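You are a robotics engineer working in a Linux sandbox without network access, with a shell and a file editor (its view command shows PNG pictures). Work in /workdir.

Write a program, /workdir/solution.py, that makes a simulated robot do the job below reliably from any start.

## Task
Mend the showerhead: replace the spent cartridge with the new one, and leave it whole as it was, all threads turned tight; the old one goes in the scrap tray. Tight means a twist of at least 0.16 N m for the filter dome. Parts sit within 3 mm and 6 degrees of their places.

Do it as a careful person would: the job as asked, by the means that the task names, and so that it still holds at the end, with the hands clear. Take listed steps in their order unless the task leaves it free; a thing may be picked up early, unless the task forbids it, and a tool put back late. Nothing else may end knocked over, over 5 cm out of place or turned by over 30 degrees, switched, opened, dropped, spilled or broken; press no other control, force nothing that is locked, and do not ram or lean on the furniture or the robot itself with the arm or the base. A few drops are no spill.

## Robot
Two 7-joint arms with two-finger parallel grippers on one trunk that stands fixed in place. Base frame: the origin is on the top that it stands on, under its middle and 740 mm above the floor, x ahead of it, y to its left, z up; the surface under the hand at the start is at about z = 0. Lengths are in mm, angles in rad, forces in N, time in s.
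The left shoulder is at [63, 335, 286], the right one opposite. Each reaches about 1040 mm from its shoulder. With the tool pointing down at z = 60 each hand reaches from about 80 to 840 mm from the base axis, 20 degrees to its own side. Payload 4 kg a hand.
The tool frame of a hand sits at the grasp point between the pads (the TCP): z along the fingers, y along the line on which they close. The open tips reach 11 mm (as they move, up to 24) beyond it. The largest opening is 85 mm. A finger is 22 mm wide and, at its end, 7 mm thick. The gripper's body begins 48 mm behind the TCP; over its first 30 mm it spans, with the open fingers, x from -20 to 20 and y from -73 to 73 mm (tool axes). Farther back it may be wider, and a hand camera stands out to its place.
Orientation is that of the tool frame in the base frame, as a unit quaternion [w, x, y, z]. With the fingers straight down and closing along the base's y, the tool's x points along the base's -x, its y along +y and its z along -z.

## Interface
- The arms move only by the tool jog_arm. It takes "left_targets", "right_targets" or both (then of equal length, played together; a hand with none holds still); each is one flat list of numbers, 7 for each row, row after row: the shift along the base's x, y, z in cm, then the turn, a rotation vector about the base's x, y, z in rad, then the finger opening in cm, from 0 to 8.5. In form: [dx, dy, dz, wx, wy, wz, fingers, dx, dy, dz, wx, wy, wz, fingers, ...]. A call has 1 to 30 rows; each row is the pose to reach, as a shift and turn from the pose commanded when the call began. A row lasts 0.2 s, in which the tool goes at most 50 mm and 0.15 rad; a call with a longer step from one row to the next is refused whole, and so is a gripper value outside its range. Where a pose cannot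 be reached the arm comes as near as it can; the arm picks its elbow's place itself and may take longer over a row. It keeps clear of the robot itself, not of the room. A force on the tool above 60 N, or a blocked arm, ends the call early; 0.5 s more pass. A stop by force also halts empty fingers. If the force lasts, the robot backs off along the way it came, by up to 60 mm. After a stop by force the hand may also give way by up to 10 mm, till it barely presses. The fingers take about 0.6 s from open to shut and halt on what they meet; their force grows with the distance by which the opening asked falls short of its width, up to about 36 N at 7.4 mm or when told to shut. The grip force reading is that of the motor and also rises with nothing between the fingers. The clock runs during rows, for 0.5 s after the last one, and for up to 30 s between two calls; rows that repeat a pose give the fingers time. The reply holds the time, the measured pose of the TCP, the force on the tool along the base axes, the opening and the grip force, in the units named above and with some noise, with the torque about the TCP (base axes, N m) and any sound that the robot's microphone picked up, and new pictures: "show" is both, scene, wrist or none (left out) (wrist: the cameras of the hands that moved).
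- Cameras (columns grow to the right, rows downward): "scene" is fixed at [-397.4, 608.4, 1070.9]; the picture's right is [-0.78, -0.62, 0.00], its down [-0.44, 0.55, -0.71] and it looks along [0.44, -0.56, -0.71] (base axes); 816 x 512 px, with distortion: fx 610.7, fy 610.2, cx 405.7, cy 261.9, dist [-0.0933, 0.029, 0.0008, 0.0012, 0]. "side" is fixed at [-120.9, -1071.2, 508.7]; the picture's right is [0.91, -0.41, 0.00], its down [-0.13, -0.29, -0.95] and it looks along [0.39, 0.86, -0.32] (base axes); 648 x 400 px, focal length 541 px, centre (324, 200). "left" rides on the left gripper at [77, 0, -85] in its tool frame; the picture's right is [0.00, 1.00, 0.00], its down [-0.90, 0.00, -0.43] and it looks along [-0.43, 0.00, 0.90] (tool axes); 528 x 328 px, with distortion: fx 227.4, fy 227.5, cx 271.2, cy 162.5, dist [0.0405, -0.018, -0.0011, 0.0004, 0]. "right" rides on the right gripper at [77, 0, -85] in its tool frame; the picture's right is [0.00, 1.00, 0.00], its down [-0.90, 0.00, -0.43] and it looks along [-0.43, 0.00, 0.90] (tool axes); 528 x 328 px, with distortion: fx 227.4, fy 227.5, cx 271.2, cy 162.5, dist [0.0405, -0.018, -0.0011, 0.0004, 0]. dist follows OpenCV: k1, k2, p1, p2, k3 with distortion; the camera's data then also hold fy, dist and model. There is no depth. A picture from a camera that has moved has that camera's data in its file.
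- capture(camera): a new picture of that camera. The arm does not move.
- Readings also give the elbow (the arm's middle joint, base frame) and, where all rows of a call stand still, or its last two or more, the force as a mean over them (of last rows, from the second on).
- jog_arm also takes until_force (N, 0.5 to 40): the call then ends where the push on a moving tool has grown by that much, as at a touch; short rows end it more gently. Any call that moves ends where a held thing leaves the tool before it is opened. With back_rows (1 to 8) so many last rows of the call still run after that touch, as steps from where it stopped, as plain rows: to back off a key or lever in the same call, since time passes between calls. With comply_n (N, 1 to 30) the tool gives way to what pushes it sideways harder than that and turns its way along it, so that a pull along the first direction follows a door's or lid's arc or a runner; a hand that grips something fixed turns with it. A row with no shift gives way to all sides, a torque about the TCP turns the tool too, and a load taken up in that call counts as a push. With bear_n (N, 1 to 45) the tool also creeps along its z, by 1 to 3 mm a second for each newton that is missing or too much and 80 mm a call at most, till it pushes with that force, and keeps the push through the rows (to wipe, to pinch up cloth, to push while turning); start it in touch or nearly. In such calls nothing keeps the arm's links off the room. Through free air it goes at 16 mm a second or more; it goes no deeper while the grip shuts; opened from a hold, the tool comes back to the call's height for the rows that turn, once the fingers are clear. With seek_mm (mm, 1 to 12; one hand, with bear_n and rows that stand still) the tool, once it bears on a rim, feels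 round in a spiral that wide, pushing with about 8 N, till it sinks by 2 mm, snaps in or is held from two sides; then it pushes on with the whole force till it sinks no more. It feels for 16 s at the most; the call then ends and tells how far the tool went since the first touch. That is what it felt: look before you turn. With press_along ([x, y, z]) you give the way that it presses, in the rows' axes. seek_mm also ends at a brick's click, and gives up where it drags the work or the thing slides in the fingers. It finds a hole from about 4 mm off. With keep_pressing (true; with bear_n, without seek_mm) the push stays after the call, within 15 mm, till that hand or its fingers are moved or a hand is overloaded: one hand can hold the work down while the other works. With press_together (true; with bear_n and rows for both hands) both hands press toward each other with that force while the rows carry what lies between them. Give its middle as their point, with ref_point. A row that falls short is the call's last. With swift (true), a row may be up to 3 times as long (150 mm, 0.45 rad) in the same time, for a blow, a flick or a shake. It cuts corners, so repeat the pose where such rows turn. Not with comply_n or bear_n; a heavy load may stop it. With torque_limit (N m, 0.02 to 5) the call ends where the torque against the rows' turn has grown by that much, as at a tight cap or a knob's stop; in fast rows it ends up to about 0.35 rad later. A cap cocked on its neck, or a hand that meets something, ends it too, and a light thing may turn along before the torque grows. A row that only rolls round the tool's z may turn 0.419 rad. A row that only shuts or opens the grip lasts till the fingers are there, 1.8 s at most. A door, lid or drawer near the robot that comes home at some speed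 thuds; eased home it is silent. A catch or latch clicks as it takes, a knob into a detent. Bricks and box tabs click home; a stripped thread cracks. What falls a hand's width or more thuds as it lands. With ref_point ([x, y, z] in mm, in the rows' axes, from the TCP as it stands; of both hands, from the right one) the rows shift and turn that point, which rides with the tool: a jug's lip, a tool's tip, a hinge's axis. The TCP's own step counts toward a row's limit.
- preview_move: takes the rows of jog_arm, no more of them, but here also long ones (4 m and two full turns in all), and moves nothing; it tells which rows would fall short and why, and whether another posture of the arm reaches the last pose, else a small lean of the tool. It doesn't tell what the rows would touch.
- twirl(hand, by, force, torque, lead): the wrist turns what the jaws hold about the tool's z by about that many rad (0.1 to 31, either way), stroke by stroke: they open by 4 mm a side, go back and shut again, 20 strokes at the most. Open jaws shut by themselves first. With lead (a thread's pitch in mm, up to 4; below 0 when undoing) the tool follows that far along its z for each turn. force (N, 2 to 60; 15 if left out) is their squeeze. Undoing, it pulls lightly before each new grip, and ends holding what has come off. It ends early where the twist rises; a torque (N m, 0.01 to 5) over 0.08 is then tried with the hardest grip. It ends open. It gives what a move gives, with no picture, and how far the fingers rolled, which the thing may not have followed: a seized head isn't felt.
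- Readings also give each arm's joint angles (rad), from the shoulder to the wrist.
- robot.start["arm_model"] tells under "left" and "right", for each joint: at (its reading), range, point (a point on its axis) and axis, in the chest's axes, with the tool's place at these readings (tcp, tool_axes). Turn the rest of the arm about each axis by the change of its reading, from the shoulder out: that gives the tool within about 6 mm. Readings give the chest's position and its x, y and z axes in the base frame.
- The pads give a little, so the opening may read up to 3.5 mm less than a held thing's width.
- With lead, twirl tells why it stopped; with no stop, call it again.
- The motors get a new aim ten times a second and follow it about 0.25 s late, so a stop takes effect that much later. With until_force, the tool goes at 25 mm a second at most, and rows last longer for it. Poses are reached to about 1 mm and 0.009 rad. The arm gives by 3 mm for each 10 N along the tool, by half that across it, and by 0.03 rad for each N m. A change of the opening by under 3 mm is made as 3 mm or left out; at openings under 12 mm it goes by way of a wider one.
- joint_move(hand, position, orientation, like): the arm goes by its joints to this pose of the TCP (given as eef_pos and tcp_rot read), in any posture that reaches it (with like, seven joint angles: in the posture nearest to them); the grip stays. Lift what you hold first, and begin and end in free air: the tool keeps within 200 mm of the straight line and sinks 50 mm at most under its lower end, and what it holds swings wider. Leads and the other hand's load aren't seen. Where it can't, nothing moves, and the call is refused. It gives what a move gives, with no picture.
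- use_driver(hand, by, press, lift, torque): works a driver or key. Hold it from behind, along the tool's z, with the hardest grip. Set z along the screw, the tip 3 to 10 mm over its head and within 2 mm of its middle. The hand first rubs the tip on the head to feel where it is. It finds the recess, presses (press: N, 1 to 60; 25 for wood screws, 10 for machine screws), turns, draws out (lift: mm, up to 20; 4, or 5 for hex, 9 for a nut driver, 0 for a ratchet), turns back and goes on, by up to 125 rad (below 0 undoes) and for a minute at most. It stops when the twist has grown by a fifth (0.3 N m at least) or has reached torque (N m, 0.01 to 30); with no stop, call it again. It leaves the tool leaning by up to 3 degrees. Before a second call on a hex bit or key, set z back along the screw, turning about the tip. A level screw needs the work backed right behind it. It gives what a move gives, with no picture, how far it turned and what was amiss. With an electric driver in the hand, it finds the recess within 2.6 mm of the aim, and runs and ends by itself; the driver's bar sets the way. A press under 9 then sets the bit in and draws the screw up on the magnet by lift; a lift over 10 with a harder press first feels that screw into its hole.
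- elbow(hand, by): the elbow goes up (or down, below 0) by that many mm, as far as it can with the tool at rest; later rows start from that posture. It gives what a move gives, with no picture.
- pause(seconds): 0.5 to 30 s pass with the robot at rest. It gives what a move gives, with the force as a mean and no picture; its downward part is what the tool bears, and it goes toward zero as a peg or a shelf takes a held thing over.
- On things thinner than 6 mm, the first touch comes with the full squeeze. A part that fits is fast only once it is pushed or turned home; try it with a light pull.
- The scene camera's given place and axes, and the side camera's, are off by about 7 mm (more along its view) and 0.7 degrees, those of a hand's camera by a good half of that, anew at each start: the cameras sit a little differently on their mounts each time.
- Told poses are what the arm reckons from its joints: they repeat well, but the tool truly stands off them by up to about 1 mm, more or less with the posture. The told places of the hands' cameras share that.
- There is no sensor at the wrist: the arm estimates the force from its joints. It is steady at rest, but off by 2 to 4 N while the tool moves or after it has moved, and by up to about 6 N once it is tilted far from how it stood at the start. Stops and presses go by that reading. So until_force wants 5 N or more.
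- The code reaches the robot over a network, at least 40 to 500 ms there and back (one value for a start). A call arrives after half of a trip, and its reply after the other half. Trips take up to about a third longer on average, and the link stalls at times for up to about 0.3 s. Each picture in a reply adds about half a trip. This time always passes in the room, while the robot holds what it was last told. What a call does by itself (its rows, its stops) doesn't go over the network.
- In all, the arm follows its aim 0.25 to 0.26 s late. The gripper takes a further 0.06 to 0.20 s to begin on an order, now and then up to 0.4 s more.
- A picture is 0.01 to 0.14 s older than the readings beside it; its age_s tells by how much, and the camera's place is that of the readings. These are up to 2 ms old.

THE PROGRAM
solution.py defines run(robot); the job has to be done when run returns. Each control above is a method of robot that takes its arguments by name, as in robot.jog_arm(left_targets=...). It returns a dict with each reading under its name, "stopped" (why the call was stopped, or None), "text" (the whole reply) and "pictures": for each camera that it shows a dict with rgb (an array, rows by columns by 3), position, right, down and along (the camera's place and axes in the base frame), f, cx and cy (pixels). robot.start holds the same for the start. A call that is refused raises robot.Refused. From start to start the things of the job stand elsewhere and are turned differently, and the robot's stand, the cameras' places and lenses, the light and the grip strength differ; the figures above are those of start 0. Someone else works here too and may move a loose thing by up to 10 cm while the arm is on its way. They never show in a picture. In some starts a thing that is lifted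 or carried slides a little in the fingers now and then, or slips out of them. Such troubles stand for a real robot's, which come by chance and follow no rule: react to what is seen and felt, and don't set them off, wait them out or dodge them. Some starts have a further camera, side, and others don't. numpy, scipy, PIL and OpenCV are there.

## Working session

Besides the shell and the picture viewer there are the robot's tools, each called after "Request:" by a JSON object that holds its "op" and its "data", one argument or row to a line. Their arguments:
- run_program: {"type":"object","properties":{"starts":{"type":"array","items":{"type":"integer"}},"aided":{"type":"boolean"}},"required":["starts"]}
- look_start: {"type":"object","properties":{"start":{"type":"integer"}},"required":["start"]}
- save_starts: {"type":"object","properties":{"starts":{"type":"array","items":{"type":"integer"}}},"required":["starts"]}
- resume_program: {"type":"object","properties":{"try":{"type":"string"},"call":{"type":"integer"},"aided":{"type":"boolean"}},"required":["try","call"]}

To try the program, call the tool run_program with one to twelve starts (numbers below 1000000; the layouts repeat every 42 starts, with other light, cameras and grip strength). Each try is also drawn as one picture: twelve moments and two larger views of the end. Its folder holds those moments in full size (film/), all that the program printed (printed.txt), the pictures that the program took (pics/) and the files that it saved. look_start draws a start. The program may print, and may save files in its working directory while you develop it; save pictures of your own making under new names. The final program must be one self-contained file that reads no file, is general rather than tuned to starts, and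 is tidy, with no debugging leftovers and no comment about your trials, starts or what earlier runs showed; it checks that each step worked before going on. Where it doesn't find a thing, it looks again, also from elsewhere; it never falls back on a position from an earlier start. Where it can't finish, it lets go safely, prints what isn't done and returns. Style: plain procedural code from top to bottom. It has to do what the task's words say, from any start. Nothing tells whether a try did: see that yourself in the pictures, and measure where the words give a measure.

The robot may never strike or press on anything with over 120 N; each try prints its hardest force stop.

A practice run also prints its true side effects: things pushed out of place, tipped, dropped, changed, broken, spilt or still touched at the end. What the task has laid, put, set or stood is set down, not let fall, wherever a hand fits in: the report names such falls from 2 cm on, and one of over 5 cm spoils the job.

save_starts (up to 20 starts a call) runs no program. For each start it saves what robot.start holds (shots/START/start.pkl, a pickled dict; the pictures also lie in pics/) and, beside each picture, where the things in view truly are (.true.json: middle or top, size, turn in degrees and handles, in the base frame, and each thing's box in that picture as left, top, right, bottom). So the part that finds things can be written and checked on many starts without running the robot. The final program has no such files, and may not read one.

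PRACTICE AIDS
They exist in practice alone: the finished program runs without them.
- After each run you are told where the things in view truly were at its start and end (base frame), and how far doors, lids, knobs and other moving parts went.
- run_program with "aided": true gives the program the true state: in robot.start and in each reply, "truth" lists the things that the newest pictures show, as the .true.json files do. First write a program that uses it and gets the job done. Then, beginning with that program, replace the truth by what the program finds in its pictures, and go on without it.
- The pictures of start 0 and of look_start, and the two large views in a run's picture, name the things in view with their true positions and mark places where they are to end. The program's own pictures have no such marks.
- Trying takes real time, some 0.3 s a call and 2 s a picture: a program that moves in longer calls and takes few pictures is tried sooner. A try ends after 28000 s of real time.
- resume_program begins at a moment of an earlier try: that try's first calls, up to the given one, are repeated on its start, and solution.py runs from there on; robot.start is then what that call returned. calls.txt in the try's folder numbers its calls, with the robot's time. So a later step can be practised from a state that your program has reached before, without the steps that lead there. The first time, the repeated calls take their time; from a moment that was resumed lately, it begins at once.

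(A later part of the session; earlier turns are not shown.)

```bash
cd /workdir && sed -n 1,420p src/core.py
```

```text
"""Mend the showerhead: swap its spent filter cartridge for the new one.

Lengths are in mm and angles in rad, in the robot's base frame.
A hand's "stance" is (x, y, z, heading, lean): where its TCP is, which way its camera
stands out, and how far its wrist leans that way. The jaws always close along a level line.
A thing's "place" is (x, y, z, heading, tilt): where its middle is, and which way and
how far its axis is tipped.
"""
from types import SimpleNamespace

import cv2
import numpy as np
from scipy import ndimage
from scipy.optimize import least_squares
from scipy.spatial.distance import cdist
from scipy.spatial.transform import Rotation

HANDS = ('left', 'right')
UP = np.array([0.0, 0.0, 1.0, 0.0, 0.0])
QUARTER = np.pi / 2
HEADINGS = np.arange(-np.pi, np.pi, np.pi / 12)

UPPER_ARM, FOREARM, WRIST = 421, 314, 309
PALM = 48                # the palm lies so far behind the TCP
WIDE = 85                # the largest opening
HIGH = 360               # a TCP height that clears everything on the table
TALL = 290               # the height assumed for anything unknown on the table
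MAST = [(0, 0, 0, 0, 54, 100), (-85, 0, 52, 0, 36, 112), (0, 0, -200, 0, 26, np.inf)]

THREAD_TURN = 15.8       # from the start of the dome's thread to its seat
THREAD_RISE = 5.0
THREAD_PITCH = 2.0
PRESS = 16               # N on the dome, so that the table holds the body against the twist
TIGHT = 0.3              # N m; well over what the job asks for
TRAY_FLOOR = 4
PUSH = 25                # N that seat the cartridge

CELL = 5                 # the table is mapped in cells of this size
GROUND = np.stack(np.meshgrid(np.arange(-400.0, 800, CELL), np.arange(-950.0, 950, CELL),
                              [0.0], indexing='ij'), -1)[:, :, 0]


def circle(radius, z, count=24):
    angles = np.arange(count) * 2 * np.pi / count
    return np.c_[radius * np.cos(angles), radius * np.sin(angles), np.full(count, z)]


def drum(radius, low, high):
    return np.r_[circle(radius, low), circle(radius, high)]


def box(xs, ys, zs):
    return np.array([(x, y, z) for x in xs for y in ys for z in zs], float)


# Heights count from each thing's foot. "pieces" are convex and listed from below, each with
# whether it shows the thing's colour (upright chrome walls only mirror the table). "ring" is a
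# crisp circle (radius, height), "seat" the foot's height in the showerhead, "entry" the height
# at which the foot starts to engage, "pinch" where the pads take hold and "girth" the width there.
CARTRIDGE = dict(radius=20.5, height=66, seat=28, entry=62, pinch=44, girth=41, ring=(20.5, 56),
                 pieces=[(drum(20.5, 0, 56), 1), (drum(9, 56, 66), 1)])
THINGS = {
    'body': SimpleNamespace(colour='chrome', radius=55, height=62, pinch=45, girth=56, ring=(55, 9),
                            pieces=[(drum(55, 0, 9), 0), (circle(55, 9), 1), (drum(28, 30, 62), 0)]),
    'tray': SimpleNamespace(colour='red', radius=62, height=30, ring=None,
                            pieces=[(np.r_[box((-75, 75), (-55, 55), (30,)),
                                           box((-68, 68), (-48, 48), (0,))], 1)]),
    'new': SimpleNamespace(colour='white', **CARTRIDGE),
    'spent': SimpleNamespace(colour='brown', **CARTRIDGE),
    'cap': SimpleNamespace(colour='blue', radius=20.5, height=14, seat=84, entry=94, pinch=11, girth=41,
                           ring=(17.5, 14), pieces=[(drum(20.5, 0, 14), 1), (circle(18, 14), 0)]),
    'dome': SimpleNamespace(colour='chrome', radius=28, height=83, seat=52 + THREAD_RISE, entry=98,
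                            pinch=26, girth=56, ring=(8.4, 83),
                            pieces=[(drum(28, 0, 44), 0), (circle(27, 45), 1),
                                    (drum(14, 56, 83), 0), (circle(13, 83), 1)]),
}

now = SimpleNamespace()  # the newest readings, and all that is known of the table


class Mishap(Exception):
    """A step went wrong and may be tried again."""


class Impasse(Exception):
    """The job cannot be finished."""


# ---------------------------------------------------------------- geometry

def tipped(heading, tilt):
    """Rotation matrices that tip z by `tilt` toward `heading`."""
    ch, sh, ct, st = np.cos(heading), np.sin(heading), np.cos(tilt), np.sin(tilt)
    return np.stack([np.stack([ch * ct, -sh, ch * st], -1),
                     np.stack([sh * ct, ch, sh * st], -1),
                     np.stack([-st, 0 * st, ct], -1)], -2)


def attitude(stances):
    """The tool's axes, as columns, in each stance."""
    return tipped(stances[..., 3], stances[..., 4]) * [1, -1, -1]


def wrapped(angle):
    return (angle + np.pi) % (2 * np.pi) - np.pi


def apart(one, other):
    """The level distance between places or stances."""
    return np.linalg.norm(np.asarray(one)[..., :2] - np.asarray(other)[..., :2], axis=-1)


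def subdivide(corners, step, turn):
    """Evenly spaced stances along a line through the given ones."""
    corners = np.array(corners, float)
    moves = np.diff(corners, axis=0)
    rows = np.maximum(np.linalg.norm(moves[:, :3], axis=1) / step, np.hypot(*moves[:, 3:].T) / turn)
    marks = np.r_[0, np.cumsum(rows + 1e-9)]
    along = np.linspace(0, marks[-1], int(np.ceil(marks[-1])) + 1)
    return np.column_stack([np.interp(along, marks, column) for column in corners.T])


def climb(score, start, steps):
    """Pattern search for the highest score; returns it and where it is."""
    best, value = start, score(start)
    for scale in (1, 0.5, 0.25, 0.125):
        for _ in range(12):
            trials = [best + sign * scale * step for step in steps for sign in (1, -1)]
            values = [score(trial) for trial in trials]
            if max(values) <= value:
                break
            best, value = trials[np.argmax(values)], max(values)
    return value, best


def points_of(name, place, points):
    """Points given in a thing's own frame, in the base frame."""
    return (points - [0, 0, THINGS[name].height / 2]) @ tipped(place[3], place[4]).T + place[:3]


def half_height(name, tilt):
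    thing = THINGS[name]
    return thing.height / 2 * abs(np.cos(tilt)) + thing.radius * abs(np.sin(tilt))


def resting(name, xy, floor=0, heading=0, tilt=0):
    return np.array([xy[0], xy[1], floor + half_height(name, tilt), heading, tilt], float)


def seated(name, body=None):
    """The place of a part in the showerhead."""
    return resting(name, now.places['body'] if body is None else body, THINGS[name].seat + now.proud.get(name, 0))


def place_of(name):
    return seated(name) if name in now.stack else now.places[name]


def top_of(name):
    """The height of a thing's top; for the body, with all that is stacked in it."""
    if name == 'body' and now.stack:
        return top_of(now.stack[-1])
    place = place_of(name)
    return place[2] + half_height(name, place[4])


def in_tray(xy):
    tray = now.places['tray']
    local = (np.r_[xy[:2], 0] - tray[:3]) @ tipped(tray[3], 0.0)
    return abs(local[0]) < 70 and abs(local[1]) < 50


def is_held(name):
    return now.held is not None and now.held.name == name


def standing_about():
    """The loose things whose places are known."""
    return [name for name in now.places if name not in now.lost and name not in now.stack and not is_held(name)]


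def accounted_for():
    """The loose things and the parts in the showerhead, as far as their places are known."""
    loose = standing_about()
    return loose + now.stack if 'body' in loose else loose


# ---------------------------------------------------------------- moving the arms

def act(control, **arguments):
    """Call one of the robot's controls, keep its readings and notice a part that got away."""
    try:
        now.reading = getattr(now.robot, control)(**arguments)
    except now.robot.Refused as refusal:
        raise Mishap(f'{control} was refused: {refusal}') from refusal
    held = now.held
    if held and ('left the tool' in (now.reading['stopped'] or '')
                 or width(held.hand) < THINGS[held.name].girth - 5):
        now.places[held.name] = resting(held.name, held_place())
        now.lost.add(held.name)
        now.held = None
        raise Mishap(f'the {held.name} slipped out of the fingers')
    return now.reading['stopped']


def width(hand):
    return now.reading[hand + '_gripper_width']


def tool_pose(hand):
    w, x, y, z = now.reading[hand + '_tcp_rot']
    return np.array(now.reading[hand + '_eef_pos'], float), Rotation.from_quat([x, y, z, w]).as_matrix()


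def other_than(hand):
    return HANDS[1 - HANDS.index(hand)]


def side(hand):
    return 1 if hand == 'left' else -1


def azimuth(hand, points):
    offset = np.asarray(points)[..., :2] - now.shoulder[hand][:2]
    return np.arctan2(offset[..., 1], offset[..., 0])


def stance_of(hand):
    """The measured stance, its heading counted so that the last joint's stop is never passed."""
    position, axes = tool_pose(hand)
    near = azimuth(hand, position - WRIST * axes[:, 2]) - side(hand) * now.reading[hand + '_joint angles'][6]
    heading = near + wrapped(np.arctan2(axes[0, 1], -axes[1, 1]) - near)
    return np.r_[position, heading, np.arctan2(-axes[2, 0], -axes[2, 2])]


def held_place():
    """Where the middle of the held part is."""
    position, axes = tool_pose(now.held.hand)
    return position + axes @ now.held.middle


def rows_to(hand, stances):
    position, axes = tool_pose(hand)
    turns = Rotation.from_matrix(attitude(stances) @ axes.T).as_rotvec()
    rows = np.c_[(stances[:, :3] - position) / 10, turns, np.full(len(stances), now.opening[hand] / 10)]
    return {hand + '_targets': rows.ravel().tolist()}


def stand_still(hand, rows, **options):
    return act('jog_arm', **{hand + '_targets': [0, 0, 0, 0, 0, 0, now.opening[hand] / 10] * rows}, **options)


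def set_fingers(hand, opening):
    now.opening[hand] = float(min(opening, WIDE))
    stand_still(hand, 3)


def glide(hand, corners, step=35, touch=None):
    """Move through the given stances. With `touch` (N), tell whether a touch ended the move."""
    path = subdivide([stance_of(hand), *corners], step, 0.13)[1:]
    for first in range(0, len(path), 20):
        part = path[first:first + 20]
        stopped = act('jog_arm', **rows_to(hand, part), **({'until_force': touch} if touch else {}))
        if stopped and touch:
            return True
        miss = np.abs(stance_of(hand) - part[-1])
        if stopped or miss[:3].max() > 8 or miss[3:].max() > 0.1:
            raise Mishap(f'the {hand} arm fell short: {stopped or "out of reach"}')
    return False


def posture(hand, stances):
    """Elbow-up joint angles for each stance, and how strained they are (inf: out of reach)."""
    axes = attitude(stances)
    wrist = stances[:, :3] - WRIST * axes[:, :, 2] - now.shoulder[hand]
    span, bearing = np.linalg.norm(wrist, axis=1), np.arctan2(wrist[:, 1], wrist[:, 0])
    elbow = np.arccos(np.clip((span ** 2 - UPPER_ARM ** 2 - FOREARM ** 2) / (2 * UPPER_ARM * FOREARM), -1, 1))
    pitch = np.arccos(wrist[:, 2] / span) - np.arctan2(FOREARM * np.sin(elbow), UPPER_ARM + FOREARM * np.cos(elbow))
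    local = tipped(bearing, pitch + elbow).transpose(0, 2, 1) @ axes
    swivel = np.arctan2(local[:, 1, 2], local[:, 0, 2])
    bend = np.arccos(np.clip(local[:, 2, 2], -1, 1))
    roll = np.arctan2(-local[:, 2, 1], local[:, 2, 0])
    sign = side(hand)
    joints = np.c_[-sign * bearing, pitch, 0 * span, elbow, sign * swivel, bend, sign * roll]
    fits = ((span > 238) & (span < 730) & (pitch > -0.3) & (bend > 0.12) & (bend < 2.0)
            & (abs(swivel) < 2.0) & (abs(roll) < 2.7) & (abs(bearing) < 2.3))
    strain = ((roll / 2.5) ** 2 + (swivel / 1.2) ** 2 + 3 * stances[:, 4] ** 2
              + 2 * np.exp((238 - span) / 30) + 2 * np.exp((span - 730) / 40))
    return joints, np.where(fits, strain, np.inf)


def straighten(hand, stance):
    """Go by the joints to a stance close by, with the elbow up over the arm's line. Tells whether it went."""
    x, y, z, w = Rotation.from_matrix(attitude(stance)).as_quat().tolist()
    try:
        return not act('joint_move', hand=hand, position=stance[:3].tolist(), orientation=[w, x, y, z],
                       like=posture(hand, stance[None])[0][0].tolist())
    except Mishap:
        return False


# ---------------------------------------------------------------- seeing

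def ramp(values, low, high):
    return np.clip((values - low) / (high - low), 0, 1)


def tones(rgb):
    """Red against blue, green against both, and lightness, all as logarithms."""
    red, green, blue = np.log(cv2.GaussianBlur(rgb.astype(np.float32), (0, 0), 0.7) + 8).transpose(2, 0, 1)
    return np.dstack([red - blue, green - (red + blue) / 2, (red + green + blue) / 3])


def table_tone(pictures):
    """The table is the bluest large surface that a camera sees."""
    pixels = np.concatenate([tones(picture['rgb'])[:190].reshape(-1, 3) for picture in pictures])
    pixels = pixels[pixels[:, 2] > np.median(pixels[:, 2]) - 0.5]
    return np.median(pixels[abs(pixels[:, 0] - np.percentile(pixels[:, 0], 12)) < 0.07], axis=0)


def camera_of(picture, mount):
    """A picture's camera, shifted and turned by the error of its mount."""
    axes = np.array([picture['right'], picture['down'], picture['along']]).T
    return SimpleNamespace(
        position=picture['position'] + axes @ mount[:3], axes=axes @ Rotation.from_rotvec(mount[3:]).as_matrix(),
        matrix=np.array([[picture['f'], 0, picture['cx']], [0, picture.get('fy', picture['f']), picture['cy']],
                         [0, 0, 1]]),
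        dist=np.array(picture.get('dist', [0] * 5), float))


def project(camera, points):
    local = (points - camera.position) @ camera.axes
    x, y = np.moveaxis(local[..., :2] / np.maximum(local[..., 2:], 1), -1, 0)
    k1, k2, p1, p2, k3 = camera.dist
    r2 = np.minimum(x * x + y * y, 3)
    radial = 1 + r2 * (k1 + r2 * (k2 + r2 * k3)) + 2 * (p1 * np.clip(y, -2, 2) + p2 * np.clip(x, -2, 2))
    bent = np.stack([x * radial + p2 * r2, y * radial + p1 * r2], -1)
    return bent * camera.matrix.diagonal()[:2] + camera.matrix[:2, 2]


def back_project(camera, pixels, z):
    """Where the rays through some pixels come down to the height z."""
    flat = cv2.undistortPoints(pixels.reshape(-1, 1, 2).astype(float), camera.matrix, camera.dist)[:, 0]
    rays = np.c_[flat, np.ones(len(flat))] @ camera.axes.T
    return (camera.position + rays * ((z - camera.position[2]) / rays[:, 2:]))[:, :2]


def sample(image, pixels):
    return ndimage.map_coordinates(image.astype(np.float32), [pixels[..., 1], pixels[..., 0]], order=1)


def fill(canvas, pixels, value):
    """Paint the convex hull of some pixels."""
    corners = np.round(np.clip(pixels, -3000, 3000) * 16).astype(np.int32)
    cv2.fillConvexPoly(canvas, cv2.convexHull(corners), value, cv2.LINE_8, 4)


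def disc(radius):
    return cv2.getStructuringElement(cv2.MORPH_ELLIPSE, (2 * radius + 1,) * 2)


def fingertip(opening):
    """How far the tips reach beyond the TCP."""
    return min(11 + (WIDE - opening) / 4, 24)


def snapshot(hand):
    picture = now.robot.capture(camera=hand)['pictures'][hand]
    return SimpleNamespace(hand=hand, picture=picture, tool=tool_pose(hand), opening=width(hand))


def robot_blocks():
    """Convex blocks round the mast and the arms' bases."""
    blocks = [drum(54, 0, 40), drum(46, 40, 80), box((-110, 0), (-30, 30), (75, 112)), box((0, 80), (-30, 30), (75, 112))]
    blocks += [drum(22, z, z + 40) - [0.33 * (z - 80), 0, 0] for z in range(100, 400, 40)]
    return blocks + [drum(48 if z < 200 else 85, z, z + 40) + shoulder * [1, 1, 0]
                     for shoulder in now.shoulder.values() for z in range(0, 360, 40)]


def develop(view):
    """Add a snapshot's camera, its colour classes and the pixels that the robot leaves clear."""
    view.camera = camera_of(view.picture, now.mount[view.hand])
    position, axes = view.tool
    half, tip = view.opening / 2, fingertip(view.opening) - 3
    blocks = [block * [1, sign, 1] for sign in (1, -1)
              for block in (box((-11, 11), (half, half + 10), (tip - 38, tip)),
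                            box((-19, 19), (half + 3, 72), (-62, tip - 36)))]
    hidden = np.zeros(view.picture['rgb'].shape[:2], np.uint8)
    for block in blocks + ([now.held.rims] if now.held and now.held.hand == view.hand else []):
        fill(hidden, project(view.camera, position + block @ axes.T), 1)
    for block in robot_blocks():
        if ((block - view.camera.position) @ view.camera.axes[:, 2]).min() > 15:
            fill(hidden, project(view.camera, block), 1)
    view.clear = cv2.dilate(hidden, disc(4)) == 0

    tone = tones(view.picture['rgb']) - now.tone[view.hand]
    alike = view.clear & (abs(tone[..., 0]) < 0.07) & (abs(tone[..., 1]) < 0.035) & (tone[..., 2] > -0.7)
    drift = np.median(tone[alike], axis=0) if alike.sum() > 3000 else np.zeros(3)
    warm, green, light = (tone - drift).transpose(2, 0, 1)
    neutral, vivid = ramp(warm, 0.06, 0.18) * ramp(-warm, -0.75, -0.55), ramp(warm, 0.6, 0.85)
    view.colour = {'chrome': np.maximum(neutral, ramp(-light, 0.6, 0.9) * (1 - vivid) * ramp(warm, -0.2, -0.1)),
                   'white': cv2.morphologyEx(neutral * ramp(light, -0.7, -0.45), cv2.MORPH_CLOSE, disc(3)),
                   'blue': ramp(-warm, 0.2, 0.45),
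                   'red': vivid * ramp(-green, 0.14, 0.24),
                   'brown': vivid * ramp(green, -0.14, -0.06)}
    view.table = view.clear & (abs(warm) < 0.11) & (green > -0.04) & (light > -0.8)
    view.beyond = view.clear & (warm > 0.7)
    view.darkness = -light
    rgb = view.picture['rgb'].astype(np.float32) + 8
    view.warmth = rgb[..., 0] - np.exp(now.tone[view.hand][0] + drift[0]) * rgb[..., 2]
    return view


def covered_by(view, names):
    """The pixels that these things, and what is stacked in the body, may take up."""
    canvas = np.zeros(view.clear.shape, np.uint8)
    for name in names:
        for piece, _ in THINGS[name].pieces:
            fill(canvas, project(view.camera, points_of(name, place_of(name), piece)), 1)
    return cv2.dilate(canvas, disc(2)) > 0
```

```bash
cd /workdir && sed -n 420,900p src/core.py
```

```text
    return cv2.dilate(canvas, disc(2)) > 0


def agreement(view, name, place, usable):
    """How much more of its colour shows within a thing's outline than around it; -1 if out of sight."""
    thing = THINGS[name]
    outlines = [(project(view.camera, points_of(name, place, piece)), shows) for piece, shows in thing.pieces]
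    if name == 'body':
        outlines += [(project(view.camera, points_of(part, seated(part, place), piece)), 0)
                     for part in now.stack for piece, _ in THINGS[part].pieces]
    pixels = np.concatenate([outline for outline, _ in outlines])
    band = max(2, int(6 * view.camera.matrix[0, 0] / np.linalg.norm(place[:3] - view.camera.position)))
    low, high = pixels.min(0) - band, pixels.max(0) + band + 1
    (left, top), (right, bottom) = np.clip([low, high], 0, usable.shape[::-1]).astype(int)
    if (right - left) * (bottom - top) < 0.6 * np.prod(high - low):
        return -1
    inside, whole = np.zeros((2, bottom - top, right - left), np.uint8)
    for outline, shows in outlines:
        fill(inside, outline - (left, top), shows)
        fill(whole, outline - (left, top), 1)
    usable, colour = usable[top:bottom, left:right], view.colour[thing.colour][top:bottom, left:right]
    within, around = usable & (inside > 0), usable & (cv2.dilate(whole, disc(band)) > whole)
    if within.sum() < max(0.5 * inside.sum(), 12) or around.sum() < 12:
        return -1
    return float(colour[within].mean() - colour[around].mean())


def likely_spots(view, name, usable):
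    """A few spots on the table where a patch of a thing's colour and size shows."""
    thing = THINGS[name]
    height = {'body': 9, 'dome': 40}.get(name, thing.height / 2)
    pixels = project(view.camera, GROUND + [0, 0, height])
    colour = sample(view.colour[thing.colour] * usable, pixels)
    reach = round(thing.radius / CELL)
    core, wide = (cv2.filter2D(colour, -1, disc(r) / disc(r).sum()) for r in (reach, 2 * reach))
    response = (core - wide) * now.top
    peaks = np.argwhere((response == ndimage.maximum_filter(response, reach + 2)) & (response > 0.15))
    return [GROUND[tuple(peak)] for peak in sorted(peaks, key=lambda peak: -response[tuple(peak)])[:5]]


def ways_to_rest(name, xy):
    if name == 'body':
        return [resting(name, xy)]
    if name == 'tray':
        return [resting(name, xy, heading=heading) for heading in HEADINGS[:12]]
    floor = TRAY_FLOOR if 'tray' in now.places and in_tray(xy) else 0
    return [resting(name, xy, floor)] + [resting(name, xy, floor, heading, QUARTER) for heading in HEADINGS[::2]]


def ring_edge(view, name, place, reach):
    """Pixels on an upright thing's crisp circle, sought within `reach` of where it should be."""
    radius, z = THINGS[name].ring
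    offsets = np.arange(-reach, reach + 0.1, 0.25)
    spokes = np.stack([points_of(name, place, circle(radius + offset, z, 72)) for offset in offsets], 1)
    pixels = project(view.camera, spokes)
    profile = sample(view.darkness if name == 'dome' else view.warmth, pixels)
    fall = -ndimage.gaussian_filter(profile, (0.7, 3), (0, 1), mode=('wrap', 'nearest'))
    spoke, steepest = np.arange(72), fall.argmax(1)
    edge, strength = pixels[spoke, steepest], fall[spoke, steepest]
    return edge[(steepest > 0) & (steepest < len(offsets) - 1) & (sample(view.clear, edge) > 0.99)
                & (strength > max(0.3 * np.percentile(strength, 75), 1e-3))]


def ring_misses(camera, name, place, edge):
    radius, z = THINGS[name].ring
    return apart(back_project(camera, edge, place[2] - THINGS[name].height / 2 + z), place) - radius


def pinpoint(view, name, place):
    """An upright thing's place, fitted to its crisp circle; None if the circle isn't there."""
    for reach in (5, 2):
        edge = ring_edge(view, name, place, reach)
        if len(edge) < 24:
            return None
        fit = least_squares(lambda xy: ring_misses(view.camera, name, np.r_[xy, place[2:]], edge),
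                            place[:2], loss='cauchy', f_scale=0.6)
        place = np.r_[fit.x, place[2:]]
    return place if (abs(fit.fun) < 1.0).sum() >= 24 else None


def doubt(name, place, views):
    """How much it speaks against a find that it lies off the mapped table or where none was before."""
    refuted = any(other == name and apart(place, spot) < 20 for other, spot in now.refuted)
    return (1.0 * (not on_map(now.top, place)) + 0.3 * refuted
            + 0.3 * (views == 1 and on_map(now.to_unknown, place) < 8))


def recognise(views, name, thorough):
    """Look for a thing in some views: (agreement, place), the agreement -1 if its place is out of sight."""
    others = [other for other in accounted_for()
              if other not in (name, 'tray') and not (name == 'body' and other in now.stack)]
    usable = [view.clear & ~covered_by(view, others) for view in views]

    def score(place):
        values = np.array([agreement(view, name, place, mask) for view, mask in zip(views, usable)])
        values = values[values > -1]
        if not len(values):
            return -1
        return values.mean() + 0.04 * (len(values) - 1) - 0.08 * (place[4] > 0)

    def fitted(place):
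        turnable = name == 'tray' or place[4] > 0
        return climb(score, place, np.diag([6, 6, 0, 0.25, 0])[[0, 1, 3] if turnable else [0, 1]])

    fits = []
    if name in standing_about():
        if score(now.places[name]) == -1:
            return -1, None
        value, place = fitted(now.places[name])
        fits.append((value + 0.1, place))
    if thorough or not fits or fits[0][0] < 0.7:
        guesses = [place for view, mask in zip(views, usable)
                   for spot in likely_spots(view, name, mask) for place in ways_to_rest(name, spot)]
        guesses.sort(key=score, reverse=True)
        for tilt in (0, QUARTER):
            for value, place in map(fitted, [guess for guess in guesses if guess[4] == tilt][:3]):
                fits.append((max(value - doubt(name, place, len(views)), 0), place))
    return max(fits, key=lambda fit: fit[0], default=(0, None))


def chart(view):
    """Add the table top and the open floor that a view shows to the map."""
    pixels = project(view.camera, GROUND)
    near = apart(GROUND, view.camera.position) < 2 * view.camera.position[2]
    known = view.clear & covered_by(view, accounted_for())
    now.table |= near & (sample(view.table, pixels) > 0.9)
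    now.open |= near & (sample(view.table | view.beyond | known, pixels) > 0.9)

    robot = np.min([apart(GROUND, spot) for spot in [(0, 0), *now.shoulder.values()]], axis=0) < 85
    patches, _ = ndimage.label(ndimage.binary_opening(now.open | robot, disc(1)))
    free = ndimage.binary_closing(patches == np.bincount(patches[patches > 0]).argmax(), disc(4))
    room = np.zeros(free.shape, np.uint8)
    fill(room, np.argwhere(free | now.visited)[:, ::-1], 1)
    now.to_unknown = ndimage.distance_transform_edt(free) * CELL - 8
    now.to_wall = ndimage.distance_transform_edt(room) * CELL - 8
    now.to_edge = ndimage.distance_transform_edt(ndimage.binary_closing(now.table & free, disc(2))) * CELL
    table = ndimage.binary_opening(now.table, disc(1))
    now.top = ndimage.distance_transform_edt(ndimage.distance_transform_edt(~table) * CELL < 80) * CELL > 75


def on_map(field, points):
    cells = np.round((points[..., :2] - GROUND[0, 0, :2]) / CELL).astype(int)
    return field[tuple(np.moveaxis(np.clip(cells, 0, np.array(field.shape) - 1), -1, 0))]


def observe(hand, wanted=None):
    """Take a picture and bring the places of the things in it up to date; `view.seen` names them."""
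    view = develop(snapshot(hand))
    view.seen = set()
    for name in list(now.places):
        if name in now.stack or is_held(name):
            continue
        value, place = recognise([view], name, name == wanted)
        if value >= 0.5:
            close = np.linalg.norm(place[:3] - view.camera.position) < 330
            exact = pinpoint(view, name, place) if close and place[4] == 0 and THINGS[name].ring else None
            now.places[name] = place if exact is None else exact
            now.lost.discard(name)
            view.seen.add(name)
        elif value > -1 and name == wanted and name not in now.lost:
            now.refuted.append((name, now.places[name]))
            now.lost.add(name)
    chart(view)
    return view


def pad_mount(views):
    """The shift of a hand's camera on its mount, from the edges of its own dark pads."""
    light = np.max([tones(view.picture['rgb'])[..., 2] for view in views], axis=0)
    light = np.minimum(light, np.median(light[:190]) - 0.3)
    position, axes = views[0].tool
    half = views[0].opening / 2
    ends, backs = box(np.arange(-8, 9, 2), (-half, half), (7.5,)), box((-11,), (-half, half), np.arange(-22, 5, 3))
    edges = np.r_[ends, backs]
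    outward = np.r_[np.tile([0, 0, 1.5], (len(ends), 1)), np.tile([-1.2, 0, 0], (len(backs), 1))]
    points = position + np.stack([edges + outward, edges - outward]) @ axes.T
    camera = camera_of(views[0].picture, np.zeros(6))
    shift = np.zeros(3)
    for step, count in ((1, 14), (0.2, 7)):
        shifts = shift + box(*[step * np.arange(-count, count + 1)] * 3)
        outside, inside = sample(light, project(camera, points[:, None] - (shifts @ camera.axes.T)[:, None]))
        shift = shifts[(outside - inside).mean(1).argmax()]
    return np.r_[shift, 0, 0, 0]


def fit_mount(views, rings):
    """Refine a camera's mount from views of the showerhead's circles. Tells whether they agree."""
    hand, first = views[0].hand, views[0]
    start = now.mount[hand]
    pads = first.tool[0] + box((-11,), (-42.5, 42.5), (-20, 7.5)) @ first.tool[1].T
    pad_pixels = project(camera_of(first.picture, start), pads)
    guess = np.r_[start, now.places['body'][:2]]

    def misses(values):
        cameras = [camera_of(view.picture, values[:6]) for view in views]
        parts = [ring_misses(cameras[index], name, resting(name, values[6:], floor), edge) / 0.6
                 for index, name, floor, edge in edges]
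        return np.concatenate([*parts, (project(cameras[0], pads) - pad_pixels).ravel(), values[3:6] / 0.007])

    for reach in (6, 3, 2):
        for view in views:
            view.camera = camera_of(view.picture, guess[:6])
        edges = [(index, name, floor, ring_edge(view, name, resting(name, guess[6:], floor), reach))
                 for index, view in enumerate(views) for name, floor in rings]
        if min(len(edge) for *_, edge in edges) < 20:
            return False
        fit = least_squares(misses, guess, loss='soft_l1', x_scale=[1, 1, 1, 0.004, 0.004, 0.004, 1, 1])
        guess = fit.x
    if np.median(abs(fit.fun)) > 0.9:
        return False
    now.mount[hand], now.places['body'][:2] = guess[:6], guess[6:]
    return True


# ---------------------------------------------------------------- planning

def hand_shape(opening, held=None):
    """Upright drums (x, y, z, radius, depth) round the hand and what it holds, in the tool's frame."""
    half, tip = opening / 2, fingertip(opening)
    finger = np.array([(6, half + 3, tip - 5, 5), (-6, half + 3, tip - 5, 5), (0, half + 8, tip - 28, 12),
                       (0, 0.55 * half + 30, -45, 20), (0, 0.3 * half + 38, -78, 20), (58, 28, -152, 22)])
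    balls = np.r_[finger, finger * [1, -1, 1, 1],
                  [(0, 0, -90, 40), (0, 0, -135, 40), (0, 0, -185, 42), (0, 0, -245, 44), (0, 0, -WRIST, 55),
                   (82, 0, -97, 22), (55, 0, -110, 12), (-45, 0, -92, 20), (-45, 0, -115, 20)]]
    shape = np.c_[balls, balls[:, 3]]
    if held:
        shape = np.r_[shape, np.c_[held.rims[::2], np.tile([3, held.leeway], (len(held.rims[::2]), 1))]]
    return shape


def arm_balls(hand, stances, opening):
    """Balls (x, y, z, radius) round the hand and then the forearm, for each stance."""
    shape, joints = hand_shape(opening), posture(hand, stances)[0]
    centres = shape[:, :3] @ attitude(stances).transpose(0, 2, 1) + stances[:, None, :3]
    wrist = stances[:, :3] - WRIST * attitude(stances)[:, :, 2]
    elbow = now.shoulder[hand] + UPPER_ARM * tipped(-side(hand) * joints[:, 0], joints[:, 1])[:, :, 2]
    forearm = wrist[:, None] + (elbow - wrist)[:, None] * np.linspace(0.2, 1, 5)[:, None]
    radii = np.tile(np.r_[shape[:, 3], [50] * 5], (len(stances), 1))
    return np.dstack([np.concatenate([centres, forearm], 1), radii])


def between_arms(balls, others):
    """The least gap between each of one arm's sets of balls and each of the other's."""
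    flat, flat_others = balls.reshape(-1, 4), others.reshape(-1, 4)
    spans = cdist(flat[:, :3], flat_others[:, :3]) - flat[:, 3:] - flat_others[:, 3]
    return spans.reshape(*balls.shape[:2], *others.shape[:2]).min((1, 3))


def obstacles(ignore=()):
    """What stands on the table, as level capsules (x0, y0, x1, y1, radius, top)."""
    capsules = MAST + [(*shoulder[:2], *shoulder[:2], 52, np.inf) for shoulder in now.shoulder.values()]
    for name in set(standing_about()) - set(ignore):
        place, thing = now.places[name], THINGS[name]
        if name == 'tray':
            corners = points_of(name, place, box((-71, 71), (-51, 51), (0,))[[0, 1, 3, 2, 0]])[:, :2]
            capsules += [(*one, *other, 4, thing.height) for one, other in zip(corners, corners[1:])]
        elif name == 'body':
            capsules += [(*place[:2], *place[:2], radius, z) for radius, z in ((55, 14), (44, 30), (28, top_of(name)))]
        else:
            inset = min(thing.radius, thing.height) / 2
            ends = points_of(name, place, box((0,), (0,), (inset, thing.height - inset)))[:, :2]
            capsules.append((*ends[0], *ends[1], thing.radius, top_of(name)))
    return np.array(capsules)


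def gaps(points, capsules):
    """The level distance from each point to each capsule."""
    offset, along = points[..., None, :2] - capsules[:, :2], capsules[:, 2:4] - capsules[:, :2]
    share = np.clip((offset * along).sum(-1) / np.maximum((along ** 2).sum(-1), 1e-9), 0, 1)
    return np.linalg.norm(offset - share[..., None] * along, axis=-1) - capsules[:, 4]


def least_height(stances, shape, margin, ignore=()):
    """The lowest z at which the hand is clear, for the other values of each stance."""
    centres = shape[:, :3] @ attitude(stances).transpose(0, 2, 1) + stances[:, None, :3] * [1, 1, 0]
    reach, capsules = shape[:, 3] + margin, obstacles(ignore)
    below = np.where(gaps(centres, capsules) < reach[:, None], capsules[:, 5], 0).max(-1)
    below = np.where(on_map(now.to_unknown, centres) < reach, np.maximum(below, TALL), below)
    below = np.where(on_map(now.to_wall, centres) < reach, np.inf, below)
    return (below + shape[:, 4] - centres[..., 2]).max(-1)


def route(hand, goal):
    """A clear path from where the hand is to a stance, low if it carries a part; None if there is none."""
    start = stance_of(hand)
    held = now.held if now.held and now.held.hand == hand else None
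    shape = hand_shape(max(width(hand), now.opening[hand]), held)
    other = other_than(hand)
    beside = arm_balls(other, stance_of(other)[None], width(other))
    detours = [np.zeros(3)] + [offset for radius in (70, 150, 250) for offset in circle(radius, 0, 8)]
    best, least = None, np.inf
    for detour in detours:
        via = (start + goal) / 2 + np.r_[detour, 0, 0]
        for corners in ([start, via, goal], [start, np.r_[via[:3], start[3:]], np.r_[via[:3], goal[3:]], goal]):
            path = subdivide(corners, 10, 0.1)
            floor = least_height(path, shape, 18)
            narrow = floor > np.maximum(path[:, 2], TALL - 90)
            floor = np.where(narrow, least_height(path, shape, 4), floor) + 6
            way = np.r_[0, np.cumsum(np.maximum(apart(path[1:], path[:-1]), 60 * abs(np.diff(path[:, 3]))))]
            if held:
                path[:, 2] = min(start[2], goal[2])
            else:
                floor = np.maximum(floor, np.minimum(170, np.minimum(start[2] + way, goal[2] + way[-1] - way)))
            if floor.max() > HIGH + 40:
                continue
            slopes = floor - 1.5 * np.maximum(abs(way[:, None] - way) - 10, 0)
            path[:, 2] = np.maximum(path[:, 2], slopes.max(1))
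            joints, strain = posture(hand, path[1:])
            if np.isinf(strain[2:]).any() or abs(np.diff(joints, axis=0)).max(initial=0) > 0.7:
                continue
            if between_arms(arm_balls(hand, path[::2], width(hand)), beside).min() < 0:
                continue
            cost = way[-1] + 30 * narrow.sum() + (3 if held else 1) * path[:, 2].max()
            if cost < least:
                best, least = np.r_[path, [goal]], cost
            if not detour.any() and not narrow.any() and path[:, 2].max() < max(start[2], goal[2], 170) + 15:
                return best
    return best


def travel(hand, goal):
    path = route(hand, goal)
    if path is None:
        raise Mishap(f'there is no clear way for the {hand} hand')
    glide(hand, path)


def previews_well(hand, path):
    """Whether the robot itself can follow a path without meeting a stop or its own body."""
    rows = subdivide([stance_of(hand), *path], 10, 0.05)
    rows = rows[np.linspace(0, len(rows) - 1, 31).round().astype(int)[1:]]
    try:
        return 'fall short' not in now.robot.preview_move(**rows_to(hand, rows))['text']
    except now.robot.Refused:
        return False


def park(hand):
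    """Fold an arm away, high up and as far out to its own side as the room allows."""
    for angle in side(hand) * np.radians(np.arange(100, -61, -20)):
        stance = np.r_[now.shoulder[hand][:2] + 290 * np.array([np.cos(angle), np.sin(angle)]), HIGH, angle, 0]
        if least_height(stance[None], hand_shape(WIDE), 30)[0] < HIGH:
            path = route(hand, stance)
            if path is not None and previews_well(hand, path):
                glide(hand, path, step=45)
                if abs(now.reading[hand + '_joint angles'][2]) > 0.6:
                    straighten(hand, stance)
                now.parked.add(hand)
                return
    raise Mishap(f'there is no room to park the {hand} arm')


def make_way_for(hand):
    if other_than(hand) not in now.parked:
        park(other_than(hand))
    now.parked.discard(hand)


def aimed(hand, points, headings, lean, offset):
    """Stances that put a point of the tool's frame on any of `points`, with any of the headings."""
    stances = np.array([(*point[:3], heading, lean) for point in points for heading in headings], float)
    axes = attitude(stances)
    stances[:, :3] -= axes @ offset
    bearing = azimuth(hand, stances[:, :3] - WRIST * axes[:, :, 2])
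    stances[:, 3] = bearing + wrapped(stances[:, 3] - bearing)
    return stances


def repeats(hand, stances):
    """A cost for stances that have been tried before, so that a second try differs from the first."""
    return sum(3 * (abs(stances - old) < [8, 8, 8, 0.4, 0.1]).all(1) for owner, old in now.tried if owner == hand)


def ranked(hand, stances, rise, shape, ignore=(), costs=0):
    """Those stances that are clear, and within reach up to `rise` above, best first, with their costs."""
    costs = costs + np.maximum(posture(hand, stances)[1], posture(hand, stances + rise * UP)[1])
    stances, costs = stances[np.isfinite(costs)], costs[np.isfinite(costs)]
    if len(stances):
        for margin, penalty in ((4, np.inf), (12, 2), (25, 1)):
            costs = costs + np.where(least_height(stances, shape, margin, ignore) > stances[:, 2], penalty, 0)
        costs = costs + 0.15 * abs(stances[:, 3] - stance_of(hand)[3]) + repeats(hand, stances)
    return [(costs[index], stances[index]) for index in np.argsort(costs) if np.isfinite(costs[index])]


def first_workable(hand, choices, rise):
    """The first of the ranked stances that the hand can come down to from `rise` above."""
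    tried = []
    for _, stance in choices:
        if len(tried) < 12 and all(apart(stance, old) > 30 or abs(stance[3] - old[3]) > 0.4 for old in tried):
            tried.append(stance)
            make_way_for(hand)
            path = route(hand, stance + rise * UP)
            if path is not None and previews_well(hand, [*path, stance]):
                return stance
    return None


def backed_off(stances, distance):
    """Stances drawn back along the tool's own axis."""
    return stances - distance * np.concatenate([attitude(stances)[..., 2], 0 * stances[..., 3:]], -1)


def braces(hand, pulls):
    """Leaning stances in which a hand grips the body's collar, and the cost of each one
    beside each of the stances from which the other hand could pull the cartridge."""
    collar = np.r_[now.places['body'][:2], THINGS['body'].pinch - 2]
    stances = np.concatenate([aimed(hand, [collar], HEADINGS, lean, np.array([0, 0, 8]))
                              for lean in (-1.2, -0.9, 0.8, 0.95)])
    pulling = [arm_balls(other_than(hand), pulls + rise * UP, 41) for rise in (0, 60)]
    costs = np.zeros((len(stances), len(pulls)))
    for back in (0, 35, 70):
        way = backed_off(stances, back)
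        balls = arm_balls(hand, way, 76)
        low = balls[..., 2] - balls[..., 3] < TALL
        room = np.where(low, on_map(now.to_unknown, balls), on_map(now.to_wall, balls)) - balls[..., 3]
        own = posture(hand, way)[1] + np.where(room.min(1) < 4, np.inf, 0) + repeats(hand, stances)
        for margin, penalty in ((4, np.inf), (15, 2)):
            own += np.where(least_height(way, hand_shape(76), margin, ['body']) + 3 > way[:, 2], penalty, 0)
        gap = np.min([between_arms(balls, others) for others in pulling], axis=0)
        costs = np.maximum(costs, own[:, None] + np.where(gap < 5, np.inf, 3 * ramp(-gap, -30, -5)))
    return stances, costs


def with_brace(hand, takes):
    """Those of a hand's ranked grasps that leave the other hand room to hold the body, ranked anew."""
    if not takes:
        return []
    extras = braces(other_than(hand), np.array([stance for _, stance in takes]))[1].min(0)
    return sorted([(cost + extra, stance) for (cost, stance), extra in zip(takes, extras) if np.isfinite(extra)],
                  key=lambda take: take[0])


def hold_for(name, place, stance):
    """How a part at `place` sits in a hand that closes on it in `stance`."""
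    thing, axes = THINGS[name], attitude(stance)
    rims = points_of(name, place, drum(thing.radius, 0, thing.height))
    return SimpleNamespace(name=name, lean=stance[4], tilt=place[4], leeway=0,
                           middle=(place[:3] - stance[:3]) @ axes, rims=(rims - stance[:3]) @ axes)


def grasps(hand, name, headings, lean):
    """Ranked stances for taking a thing where it is, and how far above them the hand looks first."""
    thing, place = THINGS[name], place_of(name)
    along = thing.pinch if place[4] == 0 else min(thing.pinch, thing.height / 2)
    pinch = points_of(name, place, np.array([0, 0, along]))
    floor = THINGS['body'].height if name in now.stack else place[2] - half_height(name, place[4])
    pinch[2] = max(pinch[2], floor + 3 + 8 * np.cos(lean) + 11 * abs(np.sin(lean)), top_of(name) - 57)
    stances = aimed(hand, [pinch], headings, lean, np.array([0, 0, fingertip(thing.girth) - 8]))
    rise = max(top_of(name) + 33 - stances[0, 2], 45)
    shape = hand_shape(thing.girth + 22)
    return ranked(hand, stances, rise, shape, [name, 'body'] if name in now.stack else [name]), rise


def releases(hand, hold, pitch, targets, goal):
    """Ranked stances for putting a held part, pitched by so much, on a target (x, y, floor, cost)."""
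    tilt = abs(hold.tilt - abs(pitch))
    middles = [resting(hold.name, target, target[2] + 0.5, tilt=tilt) for target in targets]
    stances = aimed(hand, middles, HEADINGS, hold.lean + pitch, hold.middle)
    shape = hand_shape(THINGS[hold.name].girth + 16, SimpleNamespace(rims=hold.rims, leeway=-1))
    ignore = [hold.name, 'body'] if goal == 'body' else [hold.name]
    return ranked(hand, stances, 50, shape, ignore, np.repeat(np.array(targets)[:, 3], len(HEADINGS)))


def free_spots(name, taker):
    """Targets on the open table from which the hand `taker` can take a part again, the best first."""
    spots = GROUND[::4, ::4].reshape(-1, 3)
    radius, body = THINGS[name].radius, now.places['body']
    spots = spots[on_map(now.to_edge, spots) > radius + 20]
    room = np.minimum(gaps(spots, obstacles([name])).min(1), on_map(now.to_unknown, spots)) - radius
    strain = np.max([posture(taker, np.c_[spots[:, :2], np.full(len(spots), z), azimuth(taker, spots),
                                          np.zeros(len(spots))])[1] for z in (25, 140)], axis=0)
    lanes = [(*body[:2], *now.places[end][:2], 20, 0) for end in ('new', 'tray') if end != name]
    costs = (strain + apart(spots, body) / 90 + 6 * ramp(-room, -85, -25)
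             + 3 * ramp(-on_map(now.to_edge, spots), -120, -40)
             + 1.5 * ramp(-gaps(spots, np.array(lanes)).min(1), -radius - 50, -radius))
    costs[(room < 25) | (apart(spots, now.places['tray']) < 75)] = np.inf
    chosen = []
    for index in np.argsort(costs)[:np.isfinite(costs).sum()]:
        if len(chosen) < 25 and all(apart(spots[index], other) > 50 for other in chosen):
            chosen.append(np.r_[spots[index], costs[index]])
    return chosen
```

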